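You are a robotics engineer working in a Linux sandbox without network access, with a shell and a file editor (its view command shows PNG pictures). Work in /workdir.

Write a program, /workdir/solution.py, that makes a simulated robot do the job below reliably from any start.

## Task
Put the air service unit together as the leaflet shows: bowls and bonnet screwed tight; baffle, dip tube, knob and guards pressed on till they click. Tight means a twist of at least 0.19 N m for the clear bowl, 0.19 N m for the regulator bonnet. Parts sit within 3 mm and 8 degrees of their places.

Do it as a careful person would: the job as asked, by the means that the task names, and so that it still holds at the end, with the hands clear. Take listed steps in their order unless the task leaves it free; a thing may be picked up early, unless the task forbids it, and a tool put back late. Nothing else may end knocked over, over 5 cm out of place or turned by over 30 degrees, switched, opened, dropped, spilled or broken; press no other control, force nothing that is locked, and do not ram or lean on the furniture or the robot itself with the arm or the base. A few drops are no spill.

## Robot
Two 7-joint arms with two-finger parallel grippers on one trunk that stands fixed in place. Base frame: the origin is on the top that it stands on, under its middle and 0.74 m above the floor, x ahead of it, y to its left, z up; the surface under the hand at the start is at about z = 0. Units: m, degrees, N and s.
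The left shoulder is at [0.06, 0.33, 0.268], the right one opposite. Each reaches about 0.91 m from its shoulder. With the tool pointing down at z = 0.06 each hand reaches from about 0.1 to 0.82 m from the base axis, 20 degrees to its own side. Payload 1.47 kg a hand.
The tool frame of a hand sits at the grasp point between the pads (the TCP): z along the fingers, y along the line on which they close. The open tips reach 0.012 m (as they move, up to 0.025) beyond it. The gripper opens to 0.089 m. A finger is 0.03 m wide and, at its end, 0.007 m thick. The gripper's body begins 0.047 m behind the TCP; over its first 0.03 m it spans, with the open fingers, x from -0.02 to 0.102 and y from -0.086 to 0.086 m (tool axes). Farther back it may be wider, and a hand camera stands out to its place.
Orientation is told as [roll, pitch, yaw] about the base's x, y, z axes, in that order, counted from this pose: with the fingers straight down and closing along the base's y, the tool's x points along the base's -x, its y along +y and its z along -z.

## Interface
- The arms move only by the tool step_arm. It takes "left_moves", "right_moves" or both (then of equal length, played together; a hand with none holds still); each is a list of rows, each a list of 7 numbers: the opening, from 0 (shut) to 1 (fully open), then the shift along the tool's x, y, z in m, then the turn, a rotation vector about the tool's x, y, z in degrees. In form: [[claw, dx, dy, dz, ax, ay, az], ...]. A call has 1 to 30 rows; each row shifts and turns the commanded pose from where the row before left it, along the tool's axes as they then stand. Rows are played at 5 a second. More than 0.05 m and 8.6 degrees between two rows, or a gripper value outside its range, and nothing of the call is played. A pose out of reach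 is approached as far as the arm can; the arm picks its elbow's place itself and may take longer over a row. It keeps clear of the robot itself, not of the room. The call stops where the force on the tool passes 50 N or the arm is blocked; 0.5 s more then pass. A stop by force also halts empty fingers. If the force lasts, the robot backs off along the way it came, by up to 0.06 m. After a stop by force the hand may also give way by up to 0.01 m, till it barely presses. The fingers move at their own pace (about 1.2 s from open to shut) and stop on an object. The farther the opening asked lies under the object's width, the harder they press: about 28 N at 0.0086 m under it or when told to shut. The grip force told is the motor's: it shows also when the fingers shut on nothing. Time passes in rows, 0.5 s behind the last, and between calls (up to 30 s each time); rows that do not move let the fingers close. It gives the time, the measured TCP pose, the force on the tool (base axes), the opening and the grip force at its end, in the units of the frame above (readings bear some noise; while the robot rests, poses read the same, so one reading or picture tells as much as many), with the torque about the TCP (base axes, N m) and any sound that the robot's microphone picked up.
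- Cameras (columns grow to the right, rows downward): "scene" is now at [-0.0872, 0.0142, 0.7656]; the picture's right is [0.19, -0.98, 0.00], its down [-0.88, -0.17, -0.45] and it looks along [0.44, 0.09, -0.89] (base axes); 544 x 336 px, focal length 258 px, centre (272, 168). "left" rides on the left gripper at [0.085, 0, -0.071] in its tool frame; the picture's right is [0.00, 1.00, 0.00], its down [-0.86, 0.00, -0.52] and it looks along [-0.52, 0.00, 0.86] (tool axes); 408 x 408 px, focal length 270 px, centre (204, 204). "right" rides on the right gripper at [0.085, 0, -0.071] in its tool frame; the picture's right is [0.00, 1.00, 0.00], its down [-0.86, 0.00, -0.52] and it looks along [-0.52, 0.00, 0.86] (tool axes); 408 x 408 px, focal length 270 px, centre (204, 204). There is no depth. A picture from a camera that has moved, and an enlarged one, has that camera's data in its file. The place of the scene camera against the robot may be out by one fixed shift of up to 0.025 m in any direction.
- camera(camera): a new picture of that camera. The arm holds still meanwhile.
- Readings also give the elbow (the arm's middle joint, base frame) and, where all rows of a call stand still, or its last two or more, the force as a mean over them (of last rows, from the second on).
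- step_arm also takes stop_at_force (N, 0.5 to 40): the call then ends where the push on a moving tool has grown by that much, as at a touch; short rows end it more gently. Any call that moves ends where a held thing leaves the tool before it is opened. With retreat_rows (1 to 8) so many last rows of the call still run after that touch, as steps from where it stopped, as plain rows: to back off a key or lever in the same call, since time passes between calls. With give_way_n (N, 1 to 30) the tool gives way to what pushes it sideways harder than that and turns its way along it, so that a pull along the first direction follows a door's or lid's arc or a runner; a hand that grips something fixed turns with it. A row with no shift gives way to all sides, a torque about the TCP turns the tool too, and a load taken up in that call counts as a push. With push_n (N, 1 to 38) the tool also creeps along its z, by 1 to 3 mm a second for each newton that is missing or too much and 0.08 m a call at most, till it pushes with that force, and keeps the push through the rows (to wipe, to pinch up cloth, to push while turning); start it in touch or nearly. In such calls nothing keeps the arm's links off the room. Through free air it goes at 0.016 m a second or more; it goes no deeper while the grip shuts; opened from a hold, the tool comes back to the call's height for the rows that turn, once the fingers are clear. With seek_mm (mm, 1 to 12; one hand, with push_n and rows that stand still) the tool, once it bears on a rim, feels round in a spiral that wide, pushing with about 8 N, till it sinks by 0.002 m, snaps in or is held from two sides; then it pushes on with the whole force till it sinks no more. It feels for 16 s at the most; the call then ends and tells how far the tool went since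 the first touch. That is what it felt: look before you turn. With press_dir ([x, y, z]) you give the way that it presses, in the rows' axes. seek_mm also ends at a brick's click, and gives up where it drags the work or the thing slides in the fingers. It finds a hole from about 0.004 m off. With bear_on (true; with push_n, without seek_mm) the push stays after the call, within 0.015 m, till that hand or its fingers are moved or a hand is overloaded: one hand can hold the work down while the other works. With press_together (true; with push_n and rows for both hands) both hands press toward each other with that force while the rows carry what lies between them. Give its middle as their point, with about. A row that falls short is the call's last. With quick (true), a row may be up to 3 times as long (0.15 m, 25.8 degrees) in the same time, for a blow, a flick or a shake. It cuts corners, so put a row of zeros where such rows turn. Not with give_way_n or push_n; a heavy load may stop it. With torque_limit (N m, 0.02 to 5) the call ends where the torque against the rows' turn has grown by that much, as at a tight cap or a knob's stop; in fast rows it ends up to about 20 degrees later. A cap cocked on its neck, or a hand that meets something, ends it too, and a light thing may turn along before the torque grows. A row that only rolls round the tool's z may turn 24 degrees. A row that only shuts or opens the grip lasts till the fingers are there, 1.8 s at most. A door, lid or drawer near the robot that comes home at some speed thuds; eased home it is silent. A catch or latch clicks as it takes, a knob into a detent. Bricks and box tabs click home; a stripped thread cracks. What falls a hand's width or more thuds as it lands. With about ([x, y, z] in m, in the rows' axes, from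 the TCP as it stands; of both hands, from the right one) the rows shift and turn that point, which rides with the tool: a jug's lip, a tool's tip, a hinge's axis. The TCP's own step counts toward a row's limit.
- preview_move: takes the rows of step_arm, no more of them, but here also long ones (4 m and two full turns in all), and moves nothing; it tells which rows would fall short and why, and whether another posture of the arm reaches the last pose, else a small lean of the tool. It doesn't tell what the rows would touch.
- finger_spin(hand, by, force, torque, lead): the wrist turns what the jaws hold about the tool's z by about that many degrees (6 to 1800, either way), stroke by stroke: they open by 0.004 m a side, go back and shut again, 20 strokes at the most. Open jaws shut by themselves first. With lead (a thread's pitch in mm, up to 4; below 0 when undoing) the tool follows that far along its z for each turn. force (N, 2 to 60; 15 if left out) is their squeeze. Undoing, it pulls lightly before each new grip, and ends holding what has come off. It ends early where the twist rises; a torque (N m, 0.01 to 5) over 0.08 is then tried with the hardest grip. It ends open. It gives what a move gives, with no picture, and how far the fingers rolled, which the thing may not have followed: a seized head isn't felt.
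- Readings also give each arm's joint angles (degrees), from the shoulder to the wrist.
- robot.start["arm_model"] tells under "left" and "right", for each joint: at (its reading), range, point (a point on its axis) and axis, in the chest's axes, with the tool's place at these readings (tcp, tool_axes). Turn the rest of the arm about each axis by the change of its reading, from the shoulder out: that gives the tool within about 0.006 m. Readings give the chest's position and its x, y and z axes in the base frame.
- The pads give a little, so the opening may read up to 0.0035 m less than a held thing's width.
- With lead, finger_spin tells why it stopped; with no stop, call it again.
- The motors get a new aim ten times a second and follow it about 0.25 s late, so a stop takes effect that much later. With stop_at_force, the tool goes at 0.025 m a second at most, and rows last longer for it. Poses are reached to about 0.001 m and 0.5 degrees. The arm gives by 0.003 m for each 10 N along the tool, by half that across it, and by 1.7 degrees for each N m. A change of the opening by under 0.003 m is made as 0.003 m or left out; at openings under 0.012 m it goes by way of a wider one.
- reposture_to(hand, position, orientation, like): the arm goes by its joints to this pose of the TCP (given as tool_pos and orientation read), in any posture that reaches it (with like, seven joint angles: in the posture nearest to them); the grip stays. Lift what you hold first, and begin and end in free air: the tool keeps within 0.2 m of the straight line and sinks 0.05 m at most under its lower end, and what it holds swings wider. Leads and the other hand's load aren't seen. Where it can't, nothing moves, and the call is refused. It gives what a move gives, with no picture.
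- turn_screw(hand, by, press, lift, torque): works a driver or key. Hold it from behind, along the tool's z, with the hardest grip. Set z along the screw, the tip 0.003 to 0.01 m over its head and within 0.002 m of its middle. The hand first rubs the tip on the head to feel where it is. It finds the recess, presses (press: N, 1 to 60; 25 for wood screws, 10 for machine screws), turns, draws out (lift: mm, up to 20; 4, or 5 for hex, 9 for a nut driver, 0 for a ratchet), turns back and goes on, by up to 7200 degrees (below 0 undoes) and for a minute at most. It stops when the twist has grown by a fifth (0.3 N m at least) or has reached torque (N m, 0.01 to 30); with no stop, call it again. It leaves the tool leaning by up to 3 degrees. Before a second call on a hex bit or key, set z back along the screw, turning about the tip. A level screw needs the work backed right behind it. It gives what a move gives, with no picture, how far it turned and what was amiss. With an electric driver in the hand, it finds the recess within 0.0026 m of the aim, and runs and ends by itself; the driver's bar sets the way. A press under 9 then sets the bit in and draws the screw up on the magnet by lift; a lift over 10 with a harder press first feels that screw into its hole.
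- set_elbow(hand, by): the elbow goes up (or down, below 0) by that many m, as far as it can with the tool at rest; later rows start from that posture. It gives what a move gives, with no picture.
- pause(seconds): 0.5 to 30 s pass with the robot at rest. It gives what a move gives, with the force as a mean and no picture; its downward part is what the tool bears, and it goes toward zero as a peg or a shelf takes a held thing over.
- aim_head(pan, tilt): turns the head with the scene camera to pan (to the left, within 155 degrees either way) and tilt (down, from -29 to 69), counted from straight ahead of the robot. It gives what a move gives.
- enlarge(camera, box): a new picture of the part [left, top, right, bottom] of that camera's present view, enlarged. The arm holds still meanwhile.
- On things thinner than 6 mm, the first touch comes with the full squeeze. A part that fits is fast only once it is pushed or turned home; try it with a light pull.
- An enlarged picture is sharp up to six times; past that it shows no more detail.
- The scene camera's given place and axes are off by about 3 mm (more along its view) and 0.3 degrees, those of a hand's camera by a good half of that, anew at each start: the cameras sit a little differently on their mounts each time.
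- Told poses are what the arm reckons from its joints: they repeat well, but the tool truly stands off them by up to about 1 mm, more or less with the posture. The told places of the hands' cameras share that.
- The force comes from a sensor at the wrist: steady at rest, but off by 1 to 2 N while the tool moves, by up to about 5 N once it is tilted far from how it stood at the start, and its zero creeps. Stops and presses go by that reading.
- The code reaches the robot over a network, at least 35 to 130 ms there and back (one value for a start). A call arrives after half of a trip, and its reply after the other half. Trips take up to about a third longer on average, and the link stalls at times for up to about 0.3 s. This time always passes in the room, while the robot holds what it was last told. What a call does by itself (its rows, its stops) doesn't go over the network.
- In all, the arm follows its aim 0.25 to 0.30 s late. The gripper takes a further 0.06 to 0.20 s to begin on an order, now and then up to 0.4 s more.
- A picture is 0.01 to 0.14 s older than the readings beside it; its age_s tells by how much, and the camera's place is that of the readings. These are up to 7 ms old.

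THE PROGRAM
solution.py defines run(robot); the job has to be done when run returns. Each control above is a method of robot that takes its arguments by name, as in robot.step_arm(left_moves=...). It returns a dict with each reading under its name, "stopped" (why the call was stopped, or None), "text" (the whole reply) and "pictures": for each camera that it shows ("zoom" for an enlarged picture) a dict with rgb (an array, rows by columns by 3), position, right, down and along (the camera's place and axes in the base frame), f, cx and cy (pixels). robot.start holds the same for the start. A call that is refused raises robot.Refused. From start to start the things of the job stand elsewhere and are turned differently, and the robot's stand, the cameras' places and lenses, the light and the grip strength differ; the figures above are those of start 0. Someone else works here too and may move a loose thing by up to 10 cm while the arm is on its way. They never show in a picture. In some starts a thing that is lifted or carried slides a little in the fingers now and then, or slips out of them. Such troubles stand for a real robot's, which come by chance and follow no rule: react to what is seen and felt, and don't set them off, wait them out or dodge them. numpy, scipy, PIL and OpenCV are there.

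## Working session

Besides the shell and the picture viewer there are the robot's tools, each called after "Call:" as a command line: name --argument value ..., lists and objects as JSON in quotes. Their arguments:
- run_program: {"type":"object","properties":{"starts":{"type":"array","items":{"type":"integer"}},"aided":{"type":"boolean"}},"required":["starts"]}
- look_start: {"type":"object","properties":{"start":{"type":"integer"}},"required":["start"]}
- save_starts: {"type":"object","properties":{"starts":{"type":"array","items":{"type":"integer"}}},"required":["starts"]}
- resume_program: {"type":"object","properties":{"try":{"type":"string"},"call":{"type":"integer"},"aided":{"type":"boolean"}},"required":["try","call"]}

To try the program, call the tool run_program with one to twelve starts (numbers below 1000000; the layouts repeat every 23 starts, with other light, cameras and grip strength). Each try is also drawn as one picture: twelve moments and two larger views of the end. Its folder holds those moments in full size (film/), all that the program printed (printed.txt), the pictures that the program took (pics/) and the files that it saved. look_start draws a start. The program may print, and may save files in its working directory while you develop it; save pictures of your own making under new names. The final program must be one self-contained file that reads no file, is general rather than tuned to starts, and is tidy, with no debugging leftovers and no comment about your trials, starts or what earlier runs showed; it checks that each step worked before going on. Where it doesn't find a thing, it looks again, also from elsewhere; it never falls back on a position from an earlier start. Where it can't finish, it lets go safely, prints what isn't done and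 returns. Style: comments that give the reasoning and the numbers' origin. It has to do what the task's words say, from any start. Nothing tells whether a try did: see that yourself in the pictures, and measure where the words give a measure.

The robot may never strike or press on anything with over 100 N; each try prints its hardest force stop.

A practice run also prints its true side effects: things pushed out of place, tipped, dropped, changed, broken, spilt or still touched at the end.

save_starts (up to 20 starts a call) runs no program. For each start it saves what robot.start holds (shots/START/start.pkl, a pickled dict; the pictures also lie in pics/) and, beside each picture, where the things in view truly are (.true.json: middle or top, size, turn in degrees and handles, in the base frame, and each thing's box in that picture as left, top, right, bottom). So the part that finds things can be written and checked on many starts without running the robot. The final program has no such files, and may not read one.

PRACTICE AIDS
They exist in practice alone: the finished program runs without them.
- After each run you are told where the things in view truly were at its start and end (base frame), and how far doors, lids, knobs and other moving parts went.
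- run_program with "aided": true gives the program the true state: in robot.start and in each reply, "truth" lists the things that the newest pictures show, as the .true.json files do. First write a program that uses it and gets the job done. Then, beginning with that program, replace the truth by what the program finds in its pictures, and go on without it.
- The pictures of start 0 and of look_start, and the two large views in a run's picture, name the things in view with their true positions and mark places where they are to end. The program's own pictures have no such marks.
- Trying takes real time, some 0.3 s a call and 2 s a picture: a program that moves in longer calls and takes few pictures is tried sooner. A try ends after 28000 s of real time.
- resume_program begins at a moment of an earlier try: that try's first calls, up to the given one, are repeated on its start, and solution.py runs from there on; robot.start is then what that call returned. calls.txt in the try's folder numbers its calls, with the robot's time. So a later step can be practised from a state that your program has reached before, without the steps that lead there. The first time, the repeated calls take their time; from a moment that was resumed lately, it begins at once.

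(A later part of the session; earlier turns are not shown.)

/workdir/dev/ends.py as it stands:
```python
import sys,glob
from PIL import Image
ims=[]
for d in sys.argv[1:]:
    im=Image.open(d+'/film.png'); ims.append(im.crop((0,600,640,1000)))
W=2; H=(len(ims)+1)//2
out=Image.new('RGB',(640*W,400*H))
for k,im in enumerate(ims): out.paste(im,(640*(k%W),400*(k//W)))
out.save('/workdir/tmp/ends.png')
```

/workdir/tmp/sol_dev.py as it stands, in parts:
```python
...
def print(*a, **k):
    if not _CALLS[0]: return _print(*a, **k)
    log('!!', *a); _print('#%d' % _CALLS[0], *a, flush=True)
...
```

View /workdir/tmp/ends.png

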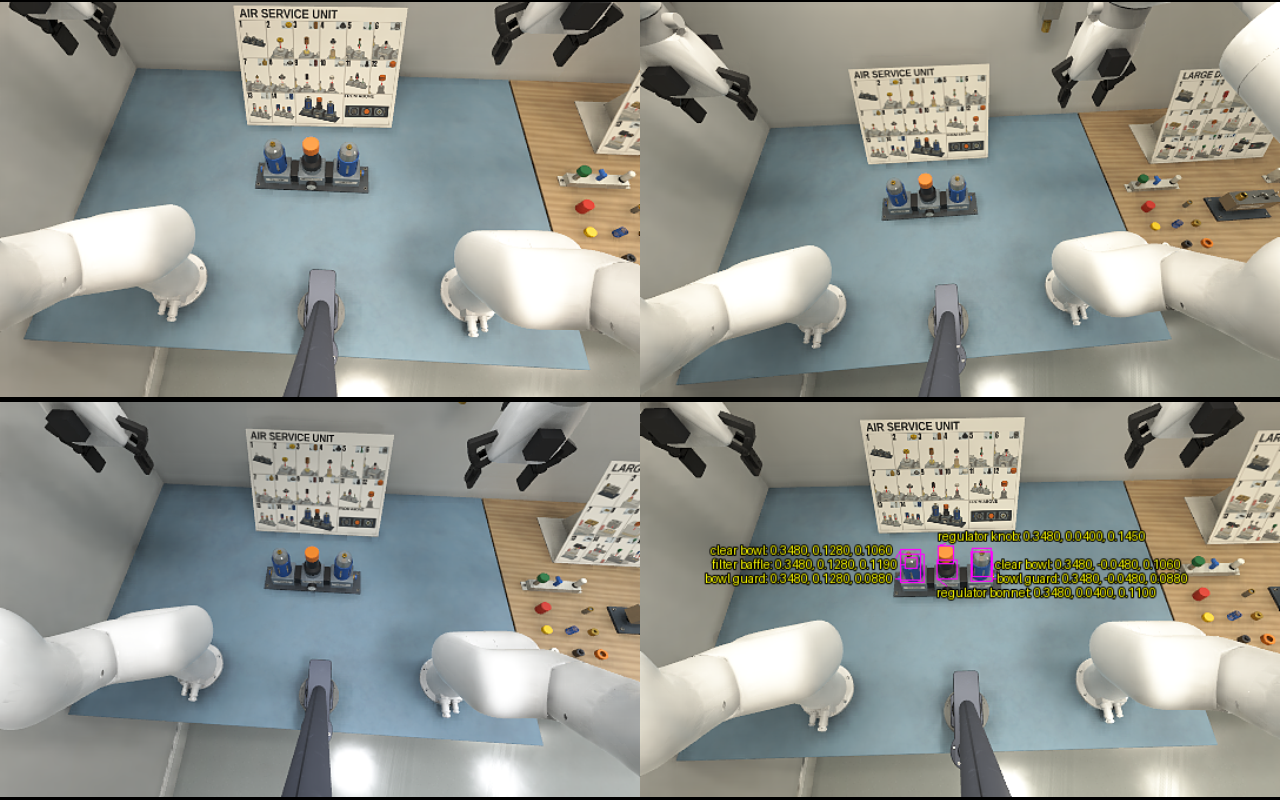

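View /workdir/tmp/b.png

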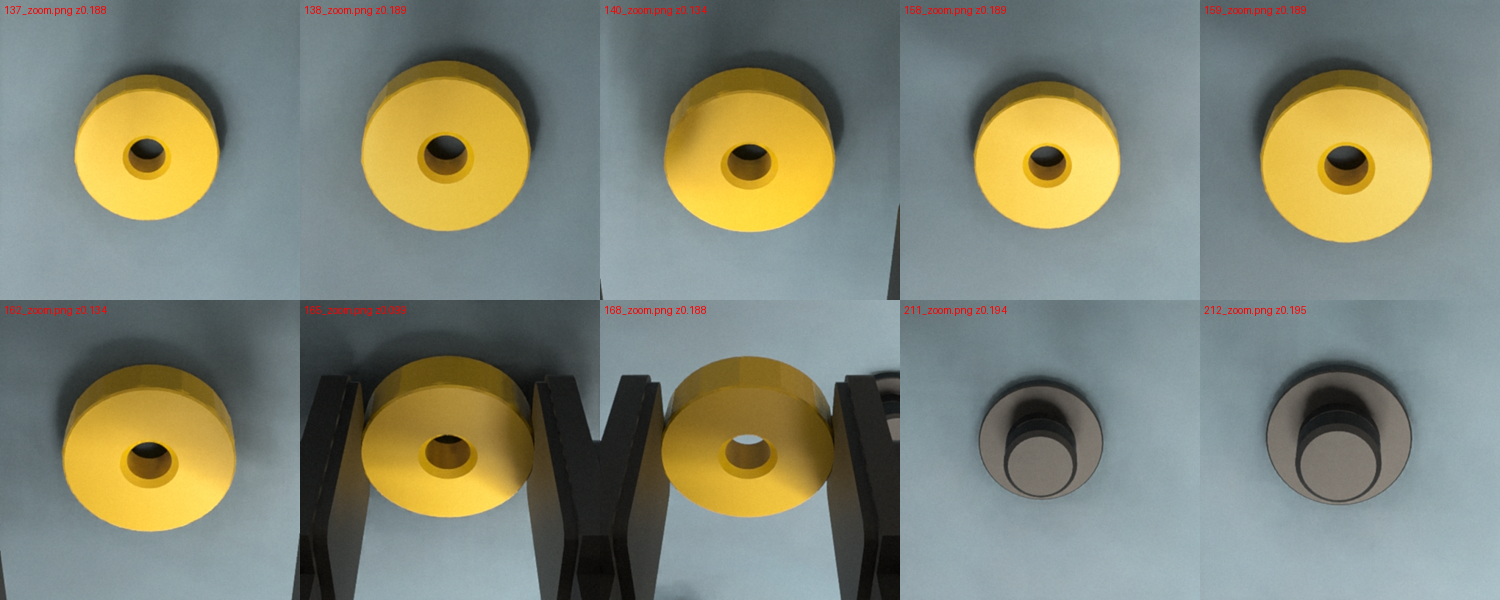

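```bash
cd /workdir; cat > solution.py <<'E'
def run(robot):
    print(robot.start.get("stopped"), [l for l in robot.start["text"].split("\n") if "joint" not in l and "chest" not in l and "cx and cy" not in l and "elbow" not in l])
E
```

```text
(no output)
```

Call:
resume_program --try "059_start349" --call 125

```text
start 349: the program ran to its end; ended at 105 s after 0 calls; force stops 0; side effects: none; picture: runs/060_start349/film.png
truly, at the start (base frame, m): swirl ring middle [0.457, 0.374, 0.005], turned -6.0 degrees; filter element middle [0.225, 0.021, 0.017], turned 47.0 degrees; poppet spring middle [0.265, 0.175, 0.008], turned -53.0 degrees; regulator diaphragm middle [0.141, -0.156, 0.01], turned -132.0 degrees; main spring middle [0.326, -0.203, 0.018], turned 45.0 degrees; spring button middle [0.426, -0.116, 0.006], turned 12.0 degrees; filter baffle middle [0.429, 0.231, 0.009], turned 1.0 degrees; clear bowl middle [0.467, 0.071, 0.022], turned 22.0 degrees; bowl guard middle [0.349, 0.392, 0.026], turned -171.0 degrees; clear bowl middle [0.13, 0.014, 0.022], turned -6.0 degrees; bowl guard middle [0.256, 0.285, 0.026], turned -153.0 degrees; regulator bonnet middle [0.35, -0.331, 0.021], turned 159.0 degrees; regulator knob middle [0.473, -0.201, 0.011], turned 35.0 degrees; dip tube middle [0.532, -0.324, 0.009], turned -136.0 degrees; leaflet middle [0.627, 0.04, 0.133], turned -90.0 degrees
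truly, at the end (base frame, m): swirl ring middle [0.479, 0.298, 0.005], turned -6.0 degrees; filter element middle [0.225, 0.021, 0.017], turned 47.0 degrees; poppet spring middle [0.265, 0.175, 0.008], turned -53.0 degrees; brass poppet middle [0.209, -0.082, 0.009], turned 48.0 degrees; regulator diaphragm middle [0.141, -0.156, 0.01], turned -132.0 degrees; main spring middle [0.326, -0.203, 0.018], turned 45.0 degrees; spring button middle [0.426, -0.116, 0.006], turned 12.0 degrees; filter baffle middle [0.429, 0.231, 0.009], turned 1.0 degrees; clear bowl middle [0.467, 0.071, 0.022], turned 22.0 degrees; bowl guard middle [0.349, 0.392, 0.026], turned -171.0 degrees; clear bowl middle [0.13, 0.014, 0.022], turned -6.0 degrees; bowl guard middle [0.256, 0.285, 0.026], turned -153.0 degrees; regulator bonnet middle [0.35, -0.331, 0.021], turned 159.0 degrees; regulator knob middle [0.473, -0.201, 0.011], turned 35.0 degrees; dip tube middle [0.532, -0.324, 0.009], turned -136.0 degrees; leaflet middle [0.627, 0.04, 0.133], turned -90.0 degrees
None ['clock: 104.8', 'left_tool_pos: [0.4572, 0.3734, 0.027]', 'left_orientation: [0.0, -0.1, -74.9]', 'left_force: [-0.5, -0.2, 0.3]', 'left_mean force: [-0.41, -0.27, 0.32]', 'left_moment: [0.05, -0.08, -0.01]', 'left_finger_gap: 0.0252', 'left_grip_force: 0.1', 'right_tool_pos: [0.3599, -0.3379, 0.3996]', 'right_orientation: [-0.2, 0.1, 179.9]', 'right_force: [-0.1, -0.2, 0.3]', 'right_mean force: [-0.13, -0.13, 0.27]', 'right_moment: [0.02, -0.02, 0.0]', 'right_finger_gap: 0.0888', 'right_grip_force: 0.2', 'head pan, tilt: [-1.4, 63.0]']
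```

```bash
cd /workdir; cp tmp/solution_059.py solution.py; grep -h "gripped swirl" runs/0[345]*_start*/log.txt | python3 -c "
import sys,re,ast
for l in sys.stdin:
    m=re.match(r'#\d+ gripped (.*?) ([\d.]+) ([\d.]+) ([\d.]+) (\[.*?\]) (\[.*?\])',l)
    F=ast.literal_eval(m.group(6))
    if abs(F[2])>2 or float(m.group(2))>34.8: print(l.strip())
"; grep -h "did not close" runs/0[345]*/printed.txt | sed 's/^#[0-9]* //' | sort | uniq -c
```

```text
#97 gripped swirl ring 34.0000 34.0000 27.6 [0.5739, -0.3121, 0.1849] [-0.5, -1.0, 2.3]
#150 gripped swirl ring 33.2000 34.0000 27.0 [-0.35, 0.47, 1.06] [-1.0, 0.1, 2.7]
#131 gripped swirl ring 33.3000 34.0000 27.4 [-0.1825, -0.3674, 0.3849] [-0.1, -0.9, 3.1]
#133 gripped swirl ring 33.6000 34.0000 27.4 [0.352, 0.3304, 0.5459] [-0.9, -0.3, 4.2]
     11 diaphragm the fingers did not close on the diaphragm as they should
      1 diaphragm: the fingers did not close on the diaphragm as they should
      4 lay: the fingers did not close on the diaphragm as they should
      2 poppet spring the fingers did not close on the poppet spring as they should
      2 swirl ring: the fingers did not close on the swirl ring as they should
```

Call:
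run_program --starts '[357,358,359,360,361,362,363,364,365,366,367]' --aided false

```text
start 357: the program ran to its end; ended at 1407 s after 835 calls; force stops 0; side effects: none; picture: runs/061_start357/film.png
truly, at the start (base frame, m): filter element middle [0.185, 0.287, 0.017], turned -93.0 degrees; poppet spring middle [0.315, -0.193, 0.008], turned -114.0 degrees; brass poppet middle [0.394, -0.115, 0.009], turned 60.0 degrees; regulator diaphragm middle [0.277, -0.291, 0.01], turned 42.0 degrees; main spring middle [0.216, -0.148, 0.018], turned 33.0 degrees; spring button middle [0.135, 0.13, 0.006], turned 100.0 degrees; filter baffle middle [0.269, 0.149, 0.009], turned 178.0 degrees; clear bowl middle [0.445, 0.305, 0.022], turned -173.0 degrees; bowl guard middle [0.483, 0.403, 0.026], turned -84.0 degrees; clear bowl middle [0.174, -0.238, 0.022], turned 63.0 degrees; bowl guard middle [0.468, 0.051, 0.026], turned -31.0 degrees; regulator bonnet middle [0.434, -0.241, 0.021], turned -131.0 degrees; regulator knob middle [0.185, -0.334, 0.011], turned 176.0 degrees; dip tube middle [0.233, -0.049, 0.009], turned -87.0 degrees; leaflet middle [0.627, 0.09, 0.133], turned -90.0 degrees
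truly, at the end (base frame, m): 
The unit is put together.

start 358: the program ran to its end; ended at 1200 s after 701 calls; force stops 0; side effects: none; picture: runs/061_start358/film.png
truly, at the start (base frame, m): swirl ring middle [0.437, 0.176, 0.005], turned 128.0 degrees; filter element middle [0.387, 0.338, 0.017], turned -38.0 degrees; regulator diaphragm middle [0.246, 0.148, 0.01], turned -76.0 degrees; main spring middle [0.442, -0.014, 0.018], turned 43.0 degrees; spring button middle [0.342, -0.052, 0.006], turned 81.0 degrees; filter baffle middle [0.477, 0.296, 0.009], turned -10.0 degrees; clear bowl middle [0.343, 0.544, 0.022], turned -2.0 degrees; bowl guard middle [0.59, 0.532, 0.026], turned -121.0 degrees; clear bowl middle [0.223, 0.007, 0.022], turned 29.0 degrees; bowl guard middle [0.301, 0.421, 0.026], turned 77.0 degrees; regulator bonnet middle [0.523, -0.22, 0.021], turned 178.0 degrees; regulator knob middle [0.347, -0.277, 0.011], turned 85.0 degrees; dip tube middle [0.215, -0.125, 0.009], turned -137.0 degrees; leaflet middle [0.627, 0.14, 0.133], turned -90.0 degrees
truly, at the end (base frame, m): filter baffle middle [0.348, 0.228, 0.119], turned -10.0 degrees; clear bowl middle [0.348, 0.228, 0.106], turned -97.0 degrees; bowl guard middle [0.348, 0.052, 0.088], turned 90.0 degrees; clear bowl middle [0.348, 0.052, 0.106], turned -113.0 degrees; bowl guard middle [0.348, 0.228, 0.088], turned 74.0 degrees; regulator bonnet middle [0.348, 0.14, 0.11], turned -17.0 degrees; regulator knob middle [0.348, 0.14, 0.145], turned -170.0 degrees; dip tube middle [0.348, 0.052, 0.096], turned 23.0 degrees
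The unit is put together.

start 359: the program ran to its end; ended at 1450 s after 862 calls; force stops 0; side effects: none; picture: runs/061_start359/film.png
truly, at the start (base frame, m): swirl ring middle [0.08, 0.202, 0.005], turned -178.0 degrees; filter element middle [0.264, 0.384, 0.017], turned 124.0 degrees; brass poppet middle [0.423, -0.174, 0.009], turned 177.0 degrees; regulator diaphragm middle [0.233, -0.324, 0.01], turned -15.0 degrees; main spring middle [0.317, -0.338, 0.018], turned -2.0 degrees; spring button middle [0.316, -0.415, 0.006], turned -161.0 degrees; filter baffle middle [0.265, 0.091, 0.009], turned -6.0 degrees; clear bowl middle [0.149, -0.159, 0.022], turned -22.0 degrees; bowl guard middle [0.392, -0.009, 0.026], turned -83.0 degrees; clear bowl middle [0.145, -0.047, 0.022], turned 122.0 degrees; bowl guard middle [0.435, 0.237, 0.026], turned 172.0 degrees; regulator bonnet middle [0.32, -0.561, 0.021], turned 157.0 degrees; regulator knob middle [-0.005, -0.198, 0.011], turned -67.0 degrees; dip tube middle [0.414, -0.114, 0.009], turned 63.0 degrees; leaflet middle [0.577, -0.11, 0.133], turned -90.0 degrees
truly, at the end (base frame, m): 
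dip tube: things are not where they seemed to be
knob: the left arm finds no clear way
The unit is put together.

start 360: the program ran to its end; ended at 1270 s after 751 calls; force stops 0; side effects: none; picture: runs/061_start360/film.png
truly, at the start (base frame, m): swirl ring middle [0.181, 0.19, 0.005], turned -27.0 degrees; filter element middle [0.442, 0.157, 0.017], turned -119.0 degrees; poppet spring middle [0.425, -0.078, 0.008], turned -100.0 degrees; brass poppet middle [0.264, 0.024, 0.009], turned 146.0 degrees; regulator diaphragm middle [0.173, -0.274, 0.01], turned -27.0 degrees; main spring middle [0.41, -0.339, 0.018], turned 63.0 degrees; spring button middle [0.222, 0.074, 0.006], turned -54.0 degrees; filter baffle middle [0.412, 0.23, 0.009], turned 149.0 degrees; clear bowl middle [0.242, 0.278, 0.022], turned 26.0 degrees; bowl guard middle [0.449, 0.359, 0.026], turned 102.0 degrees; clear bowl middle [0.458, 0.05, 0.022], turned -51.0 degrees; bowl guard middle [0.443, 0.493, 0.026], turned -138.0 degrees; regulator bonnet middle [0.565, -0.308, 0.021], turned 68.0 degrees; regulator knob middle [0.291, -0.418, 0.011], turned -96.0 degrees; dip tube middle [0.302, -0.176, 0.009], turned -106.0 degrees; leaflet middle [0.627, 0.04, 0.133], turned -90.0 degrees
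truly, at the end (base frame, m): filter baffle middle [0.348, 0.128, 0.119], turned 119.0 degrees; clear bowl middle [0.348, 0.128, 0.106], turned 49.0 degrees; bowl guard middle [0.348, -0.048, 0.088], turned -165.0 degrees; clear bowl middle [0.348, -0.048, 0.106], turned -97.0 degrees; bowl guard middle [0.348, 0.128, 0.088], turned -106.0 degrees; regulator bonnet middle [0.348, 0.04, 0.11], turned -8.0 degrees; regulator knob middle [0.348, 0.04, 0.145], turned -81.0 degrees; dip tube middle [0.348, -0.048, 0.096], turned -15.0 degrees
poppet: things are not where they seemed to be
The unit is put together.

start 361: the program ran to its end; ended at 1526 s after 898 calls; force stops 0; side effects: none; picture: runs/061_start361/film.png
truly, at the start (base frame, m): swirl ring middle [0.407, 0.045, 0.005], turned 98.0 degrees; filter element middle [0.351, 0.469, 0.017], turned 67.0 degrees; poppet spring middle [0.45, -0.351, 0.008], turned -35.0 degrees; brass poppet middle [0.49, -0.255, 0.009], turned 25.0 degrees; regulator diaphragm middle [0.097, 0.095, 0.01], turned -86.0 degrees; main spring middle [0.235, -0.188, 0.018], turned -81.0 degrees; filter baffle middle [0.369, 0.207, 0.009], turned -10.0 degrees; clear bowl middle [0.194, 0.149, 0.022], turned -62.0 degrees; bowl guard middle [0.023, 0.178, 0.026], turned -124.0 degrees; clear bowl middle [0.414, -0.042, 0.022], turned -134.0 degrees; bowl guard middle [0.239, 0.265, 0.026], turned -73.0 degrees; regulator bonnet middle [0.224, -0.032, 0.021], turned 61.0 degrees; regulator knob middle [0.204, -0.27, 0.011], turned -36.0 degrees; dip tube middle [0.426, 0.152, 0.009], turned 176.0 degrees; leaflet middle [0.577, 0.09, 0.133], turned -90.0 degrees
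truly, at the end (base frame, m): filter baffle middle [0.298, 0.178, 0.119], turned -10.0 degrees; clear bowl middle [0.298, 0.002, 0.106], turned -22.0 degrees; bowl guard middle [0.298, 0.178, 0.088], turned 70.0 degrees; clear bowl middle [0.298, 0.178, 0.106], turned 123.0 degrees; bowl guard middle [0.298, 0.002, 0.088], turned 6.0 degrees; regulator bonnet middle [0.298, 0.09, 0.11], turned -11.0 degrees; regulator knob middle [0.298, 0.09, 0.145], turned 24.0 degrees; dip tube middle [0.298, 0.002, 0.096], turned -37.0 degrees
guard: the guard slipped out of the fingers
The unit is put together.

start 362: the program ran to its end; ended at 1253 s after 733 calls; force stops 0; side effects: none; picture: runs/061_start362/film.png
truly, at the start (base frame, m): swirl ring middle [0.389, 0.299, 0.005], turned 76.0 degrees; filter element middle [0.213, 0.297, 0.017], turned 171.0 degrees; poppet spring middle [0.312, -0.205, 0.008], turned -129.0 degrees; brass poppet middle [0.243, -0.315, 0.009], turned -8.0 degrees; regulator diaphragm middle [0.24, 0.066, 0.01], turned -2.0 degrees; main spring middle [0.467, -0.108, 0.018], turned -81.0 degrees; spring button middle [0.421, -0.098, 0.006], turned 72.0 degrees; filter baffle middle [0.5, 0.348, 0.009], turned -35.0 degrees; clear bowl middle [0.233, -0.022, 0.022], turned 132.0 degrees; bowl guard middle [0.397, 0.437, 0.026], turned 128.0 degrees; clear bowl middle [0.18, -0.25, 0.022], turned -159.0 degrees; bowl guard middle [0.427, 0.219, 0.026], turned -109.0 degrees; regulator bonnet middle [0.534, -0.222, 0.021], turned 137.0 degrees; regulator knob middle [0.339, -0.322, 0.011], turned 110.0 degrees; dip tube middle [0.412, 0.078, 0.009], turned 79.0 degrees; leaflet middle [0.617, 0.097,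 0.133], turned -88.0 degrees
truly, at the end (base frame, m): filter baffle middle [0.348, 0.128, 0.119], turned -50.0 degrees; clear bowl middle [0.348, 0.128, 0.106], turned -84.0 degrees; bowl guard middle [0.348, 0.128, 0.088], turned -180.0 degrees; clear bowl middle [0.348, -0.048, 0.106], turned 69.0 degrees; bowl guard middle [0.348, -0.048, 0.088], turned 45.0 degrees; regulator bonnet middle [0.348, 0.04, 0.11], turned -12.0 degrees; regulator knob middle [0.348, 0.04, 0.145], turned 125.0 degrees; dip tube middle [0.348, -0.048, 0.096], turned -43.0 degrees
dip tube: things are not where they seemed to be
The unit is put together.

start 363: the program ran to its end; ended at 1473 s after 829 calls; force stops 0; side effects: none; picture: runs/061_start363/film.png
truly, at the start (base frame, m): swirl ring middle [0.065, 0.091, 0.005], turned -4.0 degrees; filter element middle [0.463, 0.451, 0.017], turned -109.0 degrees; regulator diaphragm middle [0.434, 0.088, 0.01], turned -45.0 degrees; main spring middle [0.438, -0.319, 0.018], turned 111.0 degrees; spring button middle [0.172, -0.245, 0.006], turned -60.0 degrees; filter baffle middle [0.142, 0.262, 0.009], turned 32.0 degrees; clear bowl middle [0.36, 0.099, 0.022], turned 91.0 degrees; bowl guard middle [0.422, 0.288, 0.026], turned -177.0 degrees; clear bowl middle [0.444, -0.19, 0.022], turned -73.0 degrees; bowl guard middle [0.219, 0.379, 0.026], turned -3.0 degrees; regulator bonnet middle [0.254, -0.29, 0.021], turned 6.0 degrees; regulator knob middle [0.369, -0.031, 0.011], turned 2.0 degrees; dip tube middle [0.431, -0.073, 0.009], turned -64.0 degrees; leaflet middle [0.577, 0.09, 0.133], turned -90.0 degrees
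truly, at the end (base frame, m): filter baffle middle [0.298, 0.178, 0.119], turned -56.0 degrees; clear bowl middle [0.298, 0.002, 0.106], turned 4.0 degrees; bowl guard middle [0.298, 0.178, 0.088], turned 16.0 degrees; clear bowl middle [0.298, 0.178, 0.106], turned -176.0 degrees; bowl guard middle [0.298, 0.002, 0.088], turned 74.0 degrees; regulator bonnet middle [0.298, 0.09, 0.11], turned 45.0 degrees; regulator knob middle [0.298, 0.09, 0.145], turned 3.0 degrees; dip tube middle [0.298, 0.002, 0.096], turned -72.0 degrees
filter element: things are not where they seemed to be
guard: the guard slipped out of the fingers
guard: the guard did not click
The unit is put together.

start 364: the program ran to its end; ended at 1252 s after 751 calls; force stops 0; side effects: none; picture: runs/061_start364/film.png
truly, at the start (base frame, m): swirl ring middle [0.293, 0.278, 0.005], turned -40.0 degrees; filter element middle [0.421, 0.5, 0.017], turned -28.0 degrees; poppet spring middle [0.376, -0.275, 0.008], turned 45.0 degrees; brass poppet middle [0.464, -0.296, 0.009], turned 169.0 degrees; regulator diaphragm middle [0.456, 0.1, 0.01], turned -48.0 degrees; main spring middle [0.489, -0.075, 0.018], turned -40.0 degrees; spring button middle [0.238, -0.009, 0.006], turned -91.0 degrees; filter baffle middle [0.153, 0.044, 0.009], turned 64.0 degrees; clear bowl middle [0.418, 0.357, 0.022], turned 106.0 degrees; bowl guard middle [0.161, 0.252, 0.026], turned 149.0 degrees; clear bowl middle [0.252, -0.289, 0.022], turned -38.0 degrees; bowl guard middle [0.428, 0.186, 0.026], turned -44.0 degrees; regulator bonnet middle [0.546, -0.376, 0.021], turned -161.0 degrees; regulator knob middle [0.573, -0.267, 0.011], turned -116.0 degrees; dip tube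 middle [0.262, -0.397, 0.009], turned -141.0 degrees; leaflet middle [0.627, 0.04, 0.133], turned -90.0 degrees
truly, at the end (base frame, m): filter baffle middle [0.348, 0.128, 0.119], turned 64.0 degrees; clear bowl middle [0.348, 0.128, 0.106], turned -151.0 degrees; bowl guard middle [0.348, -0.048, 0.088], turned 90.0 degrees; clear bowl middle [0.348, -0.048, 0.106], turned 100.0 degrees; bowl guard middle [0.348, 0.128, 0.088], turned 60.0 degrees; regulator bonnet middle [0.348, 0.04, 0.11], turned 169.0 degrees; regulator knob middle [0.348, 0.04, 0.145], turned -26.0 degrees; dip tube middle [0.348, -0.048, 0.096], turned 147.0 degrees
bowl: things are not where they seemed to be
The unit is put together.

start 365: the program ran to its end; ended at 1344 s after 807 calls; force stops 0; side effects: none; picture: runs/061_start365/film.png
truly, at the start (base frame, m): swirl ring middle [0.137, 0.178, 0.005], turned 143.0 degrees; filter element middle [0.318, 0.492, 0.017], turned -42.0 degrees; brass poppet middle [0.348, -0.262, 0.009], turned -63.0 degrees; main spring middle [0.188, -0.356, 0.018], turned 38.0 degrees; spring button middle [0.196, -0.046, 0.006], turned -37.0 degrees; filter baffle middle [0.238, 0.235, 0.009], turned 2.0 degrees; clear bowl middle [0.396, -0.124, 0.022], turned -154.0 degrees; bowl guard middle [0.433, 0.417, 0.026], turned -10.0 degrees; clear bowl middle [0.248, -0.232, 0.022], turned -38.0 degrees; bowl guard middle [0.164, 0.067, 0.026], turned 15.0 degrees; regulator bonnet middle [0.359, -0.377, 0.021], turned -83.0 degrees; regulator knob middle [0.413, -0.277, 0.011], turned 10.0 degrees; dip tube middle [0.417, 0.001, 0.009], turned 98.0 degrees; leaflet middle [0.577, -0.01, 0.133], turned -90.0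 degrees
truly, at the end (base frame, m): 
filter element: things are not where they seemed to be
main spring: things are not where they seemed to be
The unit is put together.

start 366: the program ran to its end; ended at 1235 s after 740 calls; force stops 0; side effects: none; picture: runs/061_start366/film.png
truly, at the start (base frame, m): swirl ring middle [0.449, 0.152, 0.005], turned -179.0 degrees; filter element middle [0.364, 0.237, 0.017], turned -42.0 degrees; poppet spring middle [0.428, -0.092, 0.008], turned -100.0 degrees; brass poppet middle [0.472, 0.027, 0.009], turned -118.0 degrees; regulator diaphragm middle [0.265, -0.197, 0.01], turned 114.0 degrees; main spring middle [0.188, -0.116, 0.018], turned -107.0 degrees; spring button middle [0.32, -0.342, 0.006], turned -104.0 degrees; filter baffle middle [0.421, 0.23, 0.009], turned 54.0 degrees; clear bowl middle [0.204, 0.394, 0.022], turned 80.0 degrees; bowl guard middle [0.507, 0.469, 0.026], turned 64.0 degrees; clear bowl middle [0.489, -0.251, 0.022], turned 68.0 degrees; bowl guard middle [0.256, 0.248, 0.026], turned -65.0 degrees; regulator bonnet middle [0.414, -0.387, 0.021], turned 105.0 degrees; regulator knob middle [0.309, -0.282, 0.011], turned 159.0 degrees; dip tube middle [0.252, 0.012, 0.009], turned 129.0 degrees; leaflet middle [0.612, 0.068, 0.133], turned -93.0 degrees
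truly, at the end (base frame, m): filter baffle middle [0.348, 0.128, 0.119], turned 24.0 degrees; clear bowl middle [0.348, 0.128, 0.106], turned -77.0 degrees; bowl guard middle [0.348, 0.128, 0.088], turned -164.0 degrees; clear bowl middle [0.348, -0.048, 0.106], turned 8.0 degrees; bowl guard middle [0.348, -0.048, 0.088], turned 125.0 degrees; regulator bonnet middle [0.348, 0.04, 0.11], turned 6.0 degrees; regulator knob middle [0.348, 0.04, 0.145], turned 159.0 degrees; dip tube middle [0.348, -0.048, 0.096], turned 34.0 degrees
dip tube: the dip tube slipped out of the fingers
The unit is put together.

start 367: the program ran to its end; ended at 1460 s after 885 calls; force stops 0; side effects: none; picture: runs/061_start367/film.png
truly, at the start (base frame, m): swirl ring middle [0.366, 0.327, 0.005], turned 167.0 degrees; filter element middle [0.206, 0.221, 0.017], turned 72.0 degrees; poppet spring middle [0.275, -0.04, 0.008], turned 115.0 degrees; brass poppet middle [0.277, -0.358, 0.009], turned -113.0 degrees; regulator diaphragm middle [0.185, -0.044, 0.01], turned -19.0 degrees; main spring middle [0.212, -0.348, 0.018], turned 82.0 degrees; spring button middle [0.288, -0.165, 0.006], turned 4.0 degrees; filter baffle middle [0.101, 0.225, 0.009], turned 135.0 degrees; clear bowl middle [0.184, 0.467, 0.022], turned -136.0 degrees; bowl guard middle [0.523, 0.38, 0.026], turned -165.0 degrees; clear bowl middle [0.45, 0.12, 0.022], turned -114.0 degrees; bowl guard middle [0.284, 0.146, 0.026], turned 20.0 degrees; regulator bonnet middle [0.383, -0.225, 0.021], turned 94.0 degrees; regulator knob middle [0.474, -0.177, 0.011], turned 39.0 degrees; dip tube middle [0.455, -0.26, 0.009], turned -88.0 degrees; leaflet middle [0.619,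 0.019, 0.133], turned -90.0 degrees
truly, at the end (base frame, m): filter baffle middle [0.348, 0.128, 0.119], turned 165.0 degrees; clear bowl middle [0.348, -0.048, 0.106], turned 177.0 degrees; bowl guard middle [0.348, 0.128, 0.088], turned 90.0 degrees; clear bowl middle [0.348, 0.128, 0.106], turned -108.0 degrees; bowl guard middle [0.348, -0.048, 0.088], turned -101.0 degrees; regulator bonnet middle [0.348, 0.04, 0.11], turned -60.0 degrees; regulator knob middle [0.348, 0.04, 0.145], turned 48.0 degrees; dip tube middle [0.348, -0.048, 0.096], turned -37.0 degrees
dip tube: things are not where they seemed to be
bonnet: the bonnet slipped out of the fingers
bonnet: things are not where they seemed to be
knob: the knob has slid in the fingers
knob: the knob slipped out of the fingers
The unit is put together.
```

```bash
cd /workdir; cmp solution.py tmp/solution_059.py && cmp solution.py runs/061_start367/solution.py && cmp solution.py runs/059_start345/solution.py && echo "same file as tested"; python3 -m py_compile solution.py; awk 'length>120' solution.py | wc -l; grep -nE '^(import|from) ' solution.py; grep -nE 'pickle|truth|#DEV|[^._a-z]open\(' solution.py; python3 dev/ends.py runs/061_start357 runs/061_start359 runs/061_start365 runs/061_start363
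for p in "slipped out" "has slid" "did not click" "not where they seemed|did not close" "held up" "no clear way|won't move" "does not go down" "Stopped" "put together"; do echo "$p: $(cat runs/059_start*/printed.txt runs/061_start*/printed.txt | grep -cE "$p") times in $(grep -lE "$p" runs/059_start*/printed.txt runs/061_start*/printed.txt | wc -l) tries"; done
```

```text
same file as tested
0
19:import math
20:from contextlib import contextmanager, suppress
21:from dataclasses import dataclass
22:from functools import cache, cached_property
23:from itertools import product
25:import cv2
26:import numpy as np
27:from scipy.ndimage import binary_fill_holes
28:from scipy.optimize import least_squares
29:from scipy.sparse.csgraph import dijkstra
30:from scipy.spatial import ConvexHull
31:from scipy.spatial.transform import Rotation
1071:    def open(self, gap):
slipped out: 11 times in 7 tries
has slid: 4 times in 3 tries
did not click: 1 times in 1 tries
not where they seemed|did not close: 14 times in 11 tries
held up: 5 times in 2 tries
no clear way|won't move: 1 times in 1 tries
does not go down: 0 times in 0 tries
Stopped: 0 times in 0 tries
put together: 23 times in 23 tries
```

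View /workdir/tmp/ends.png

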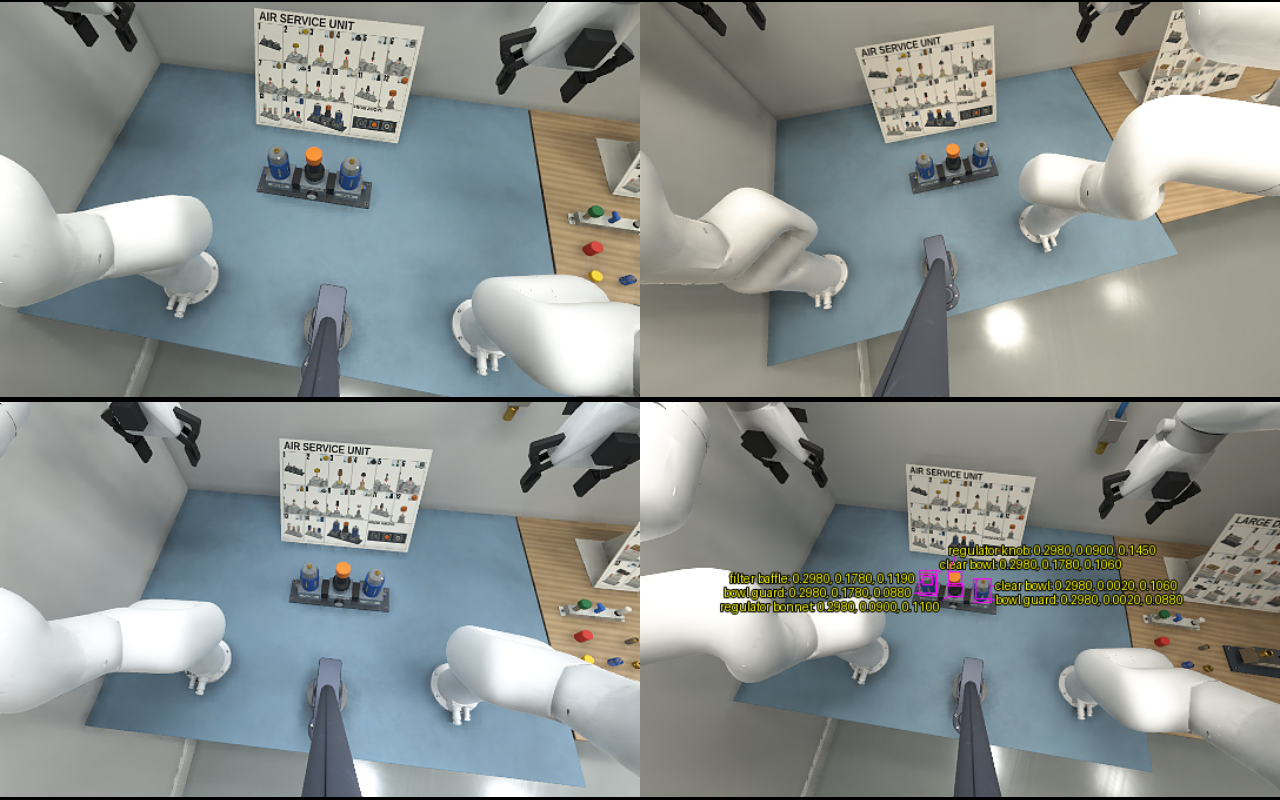

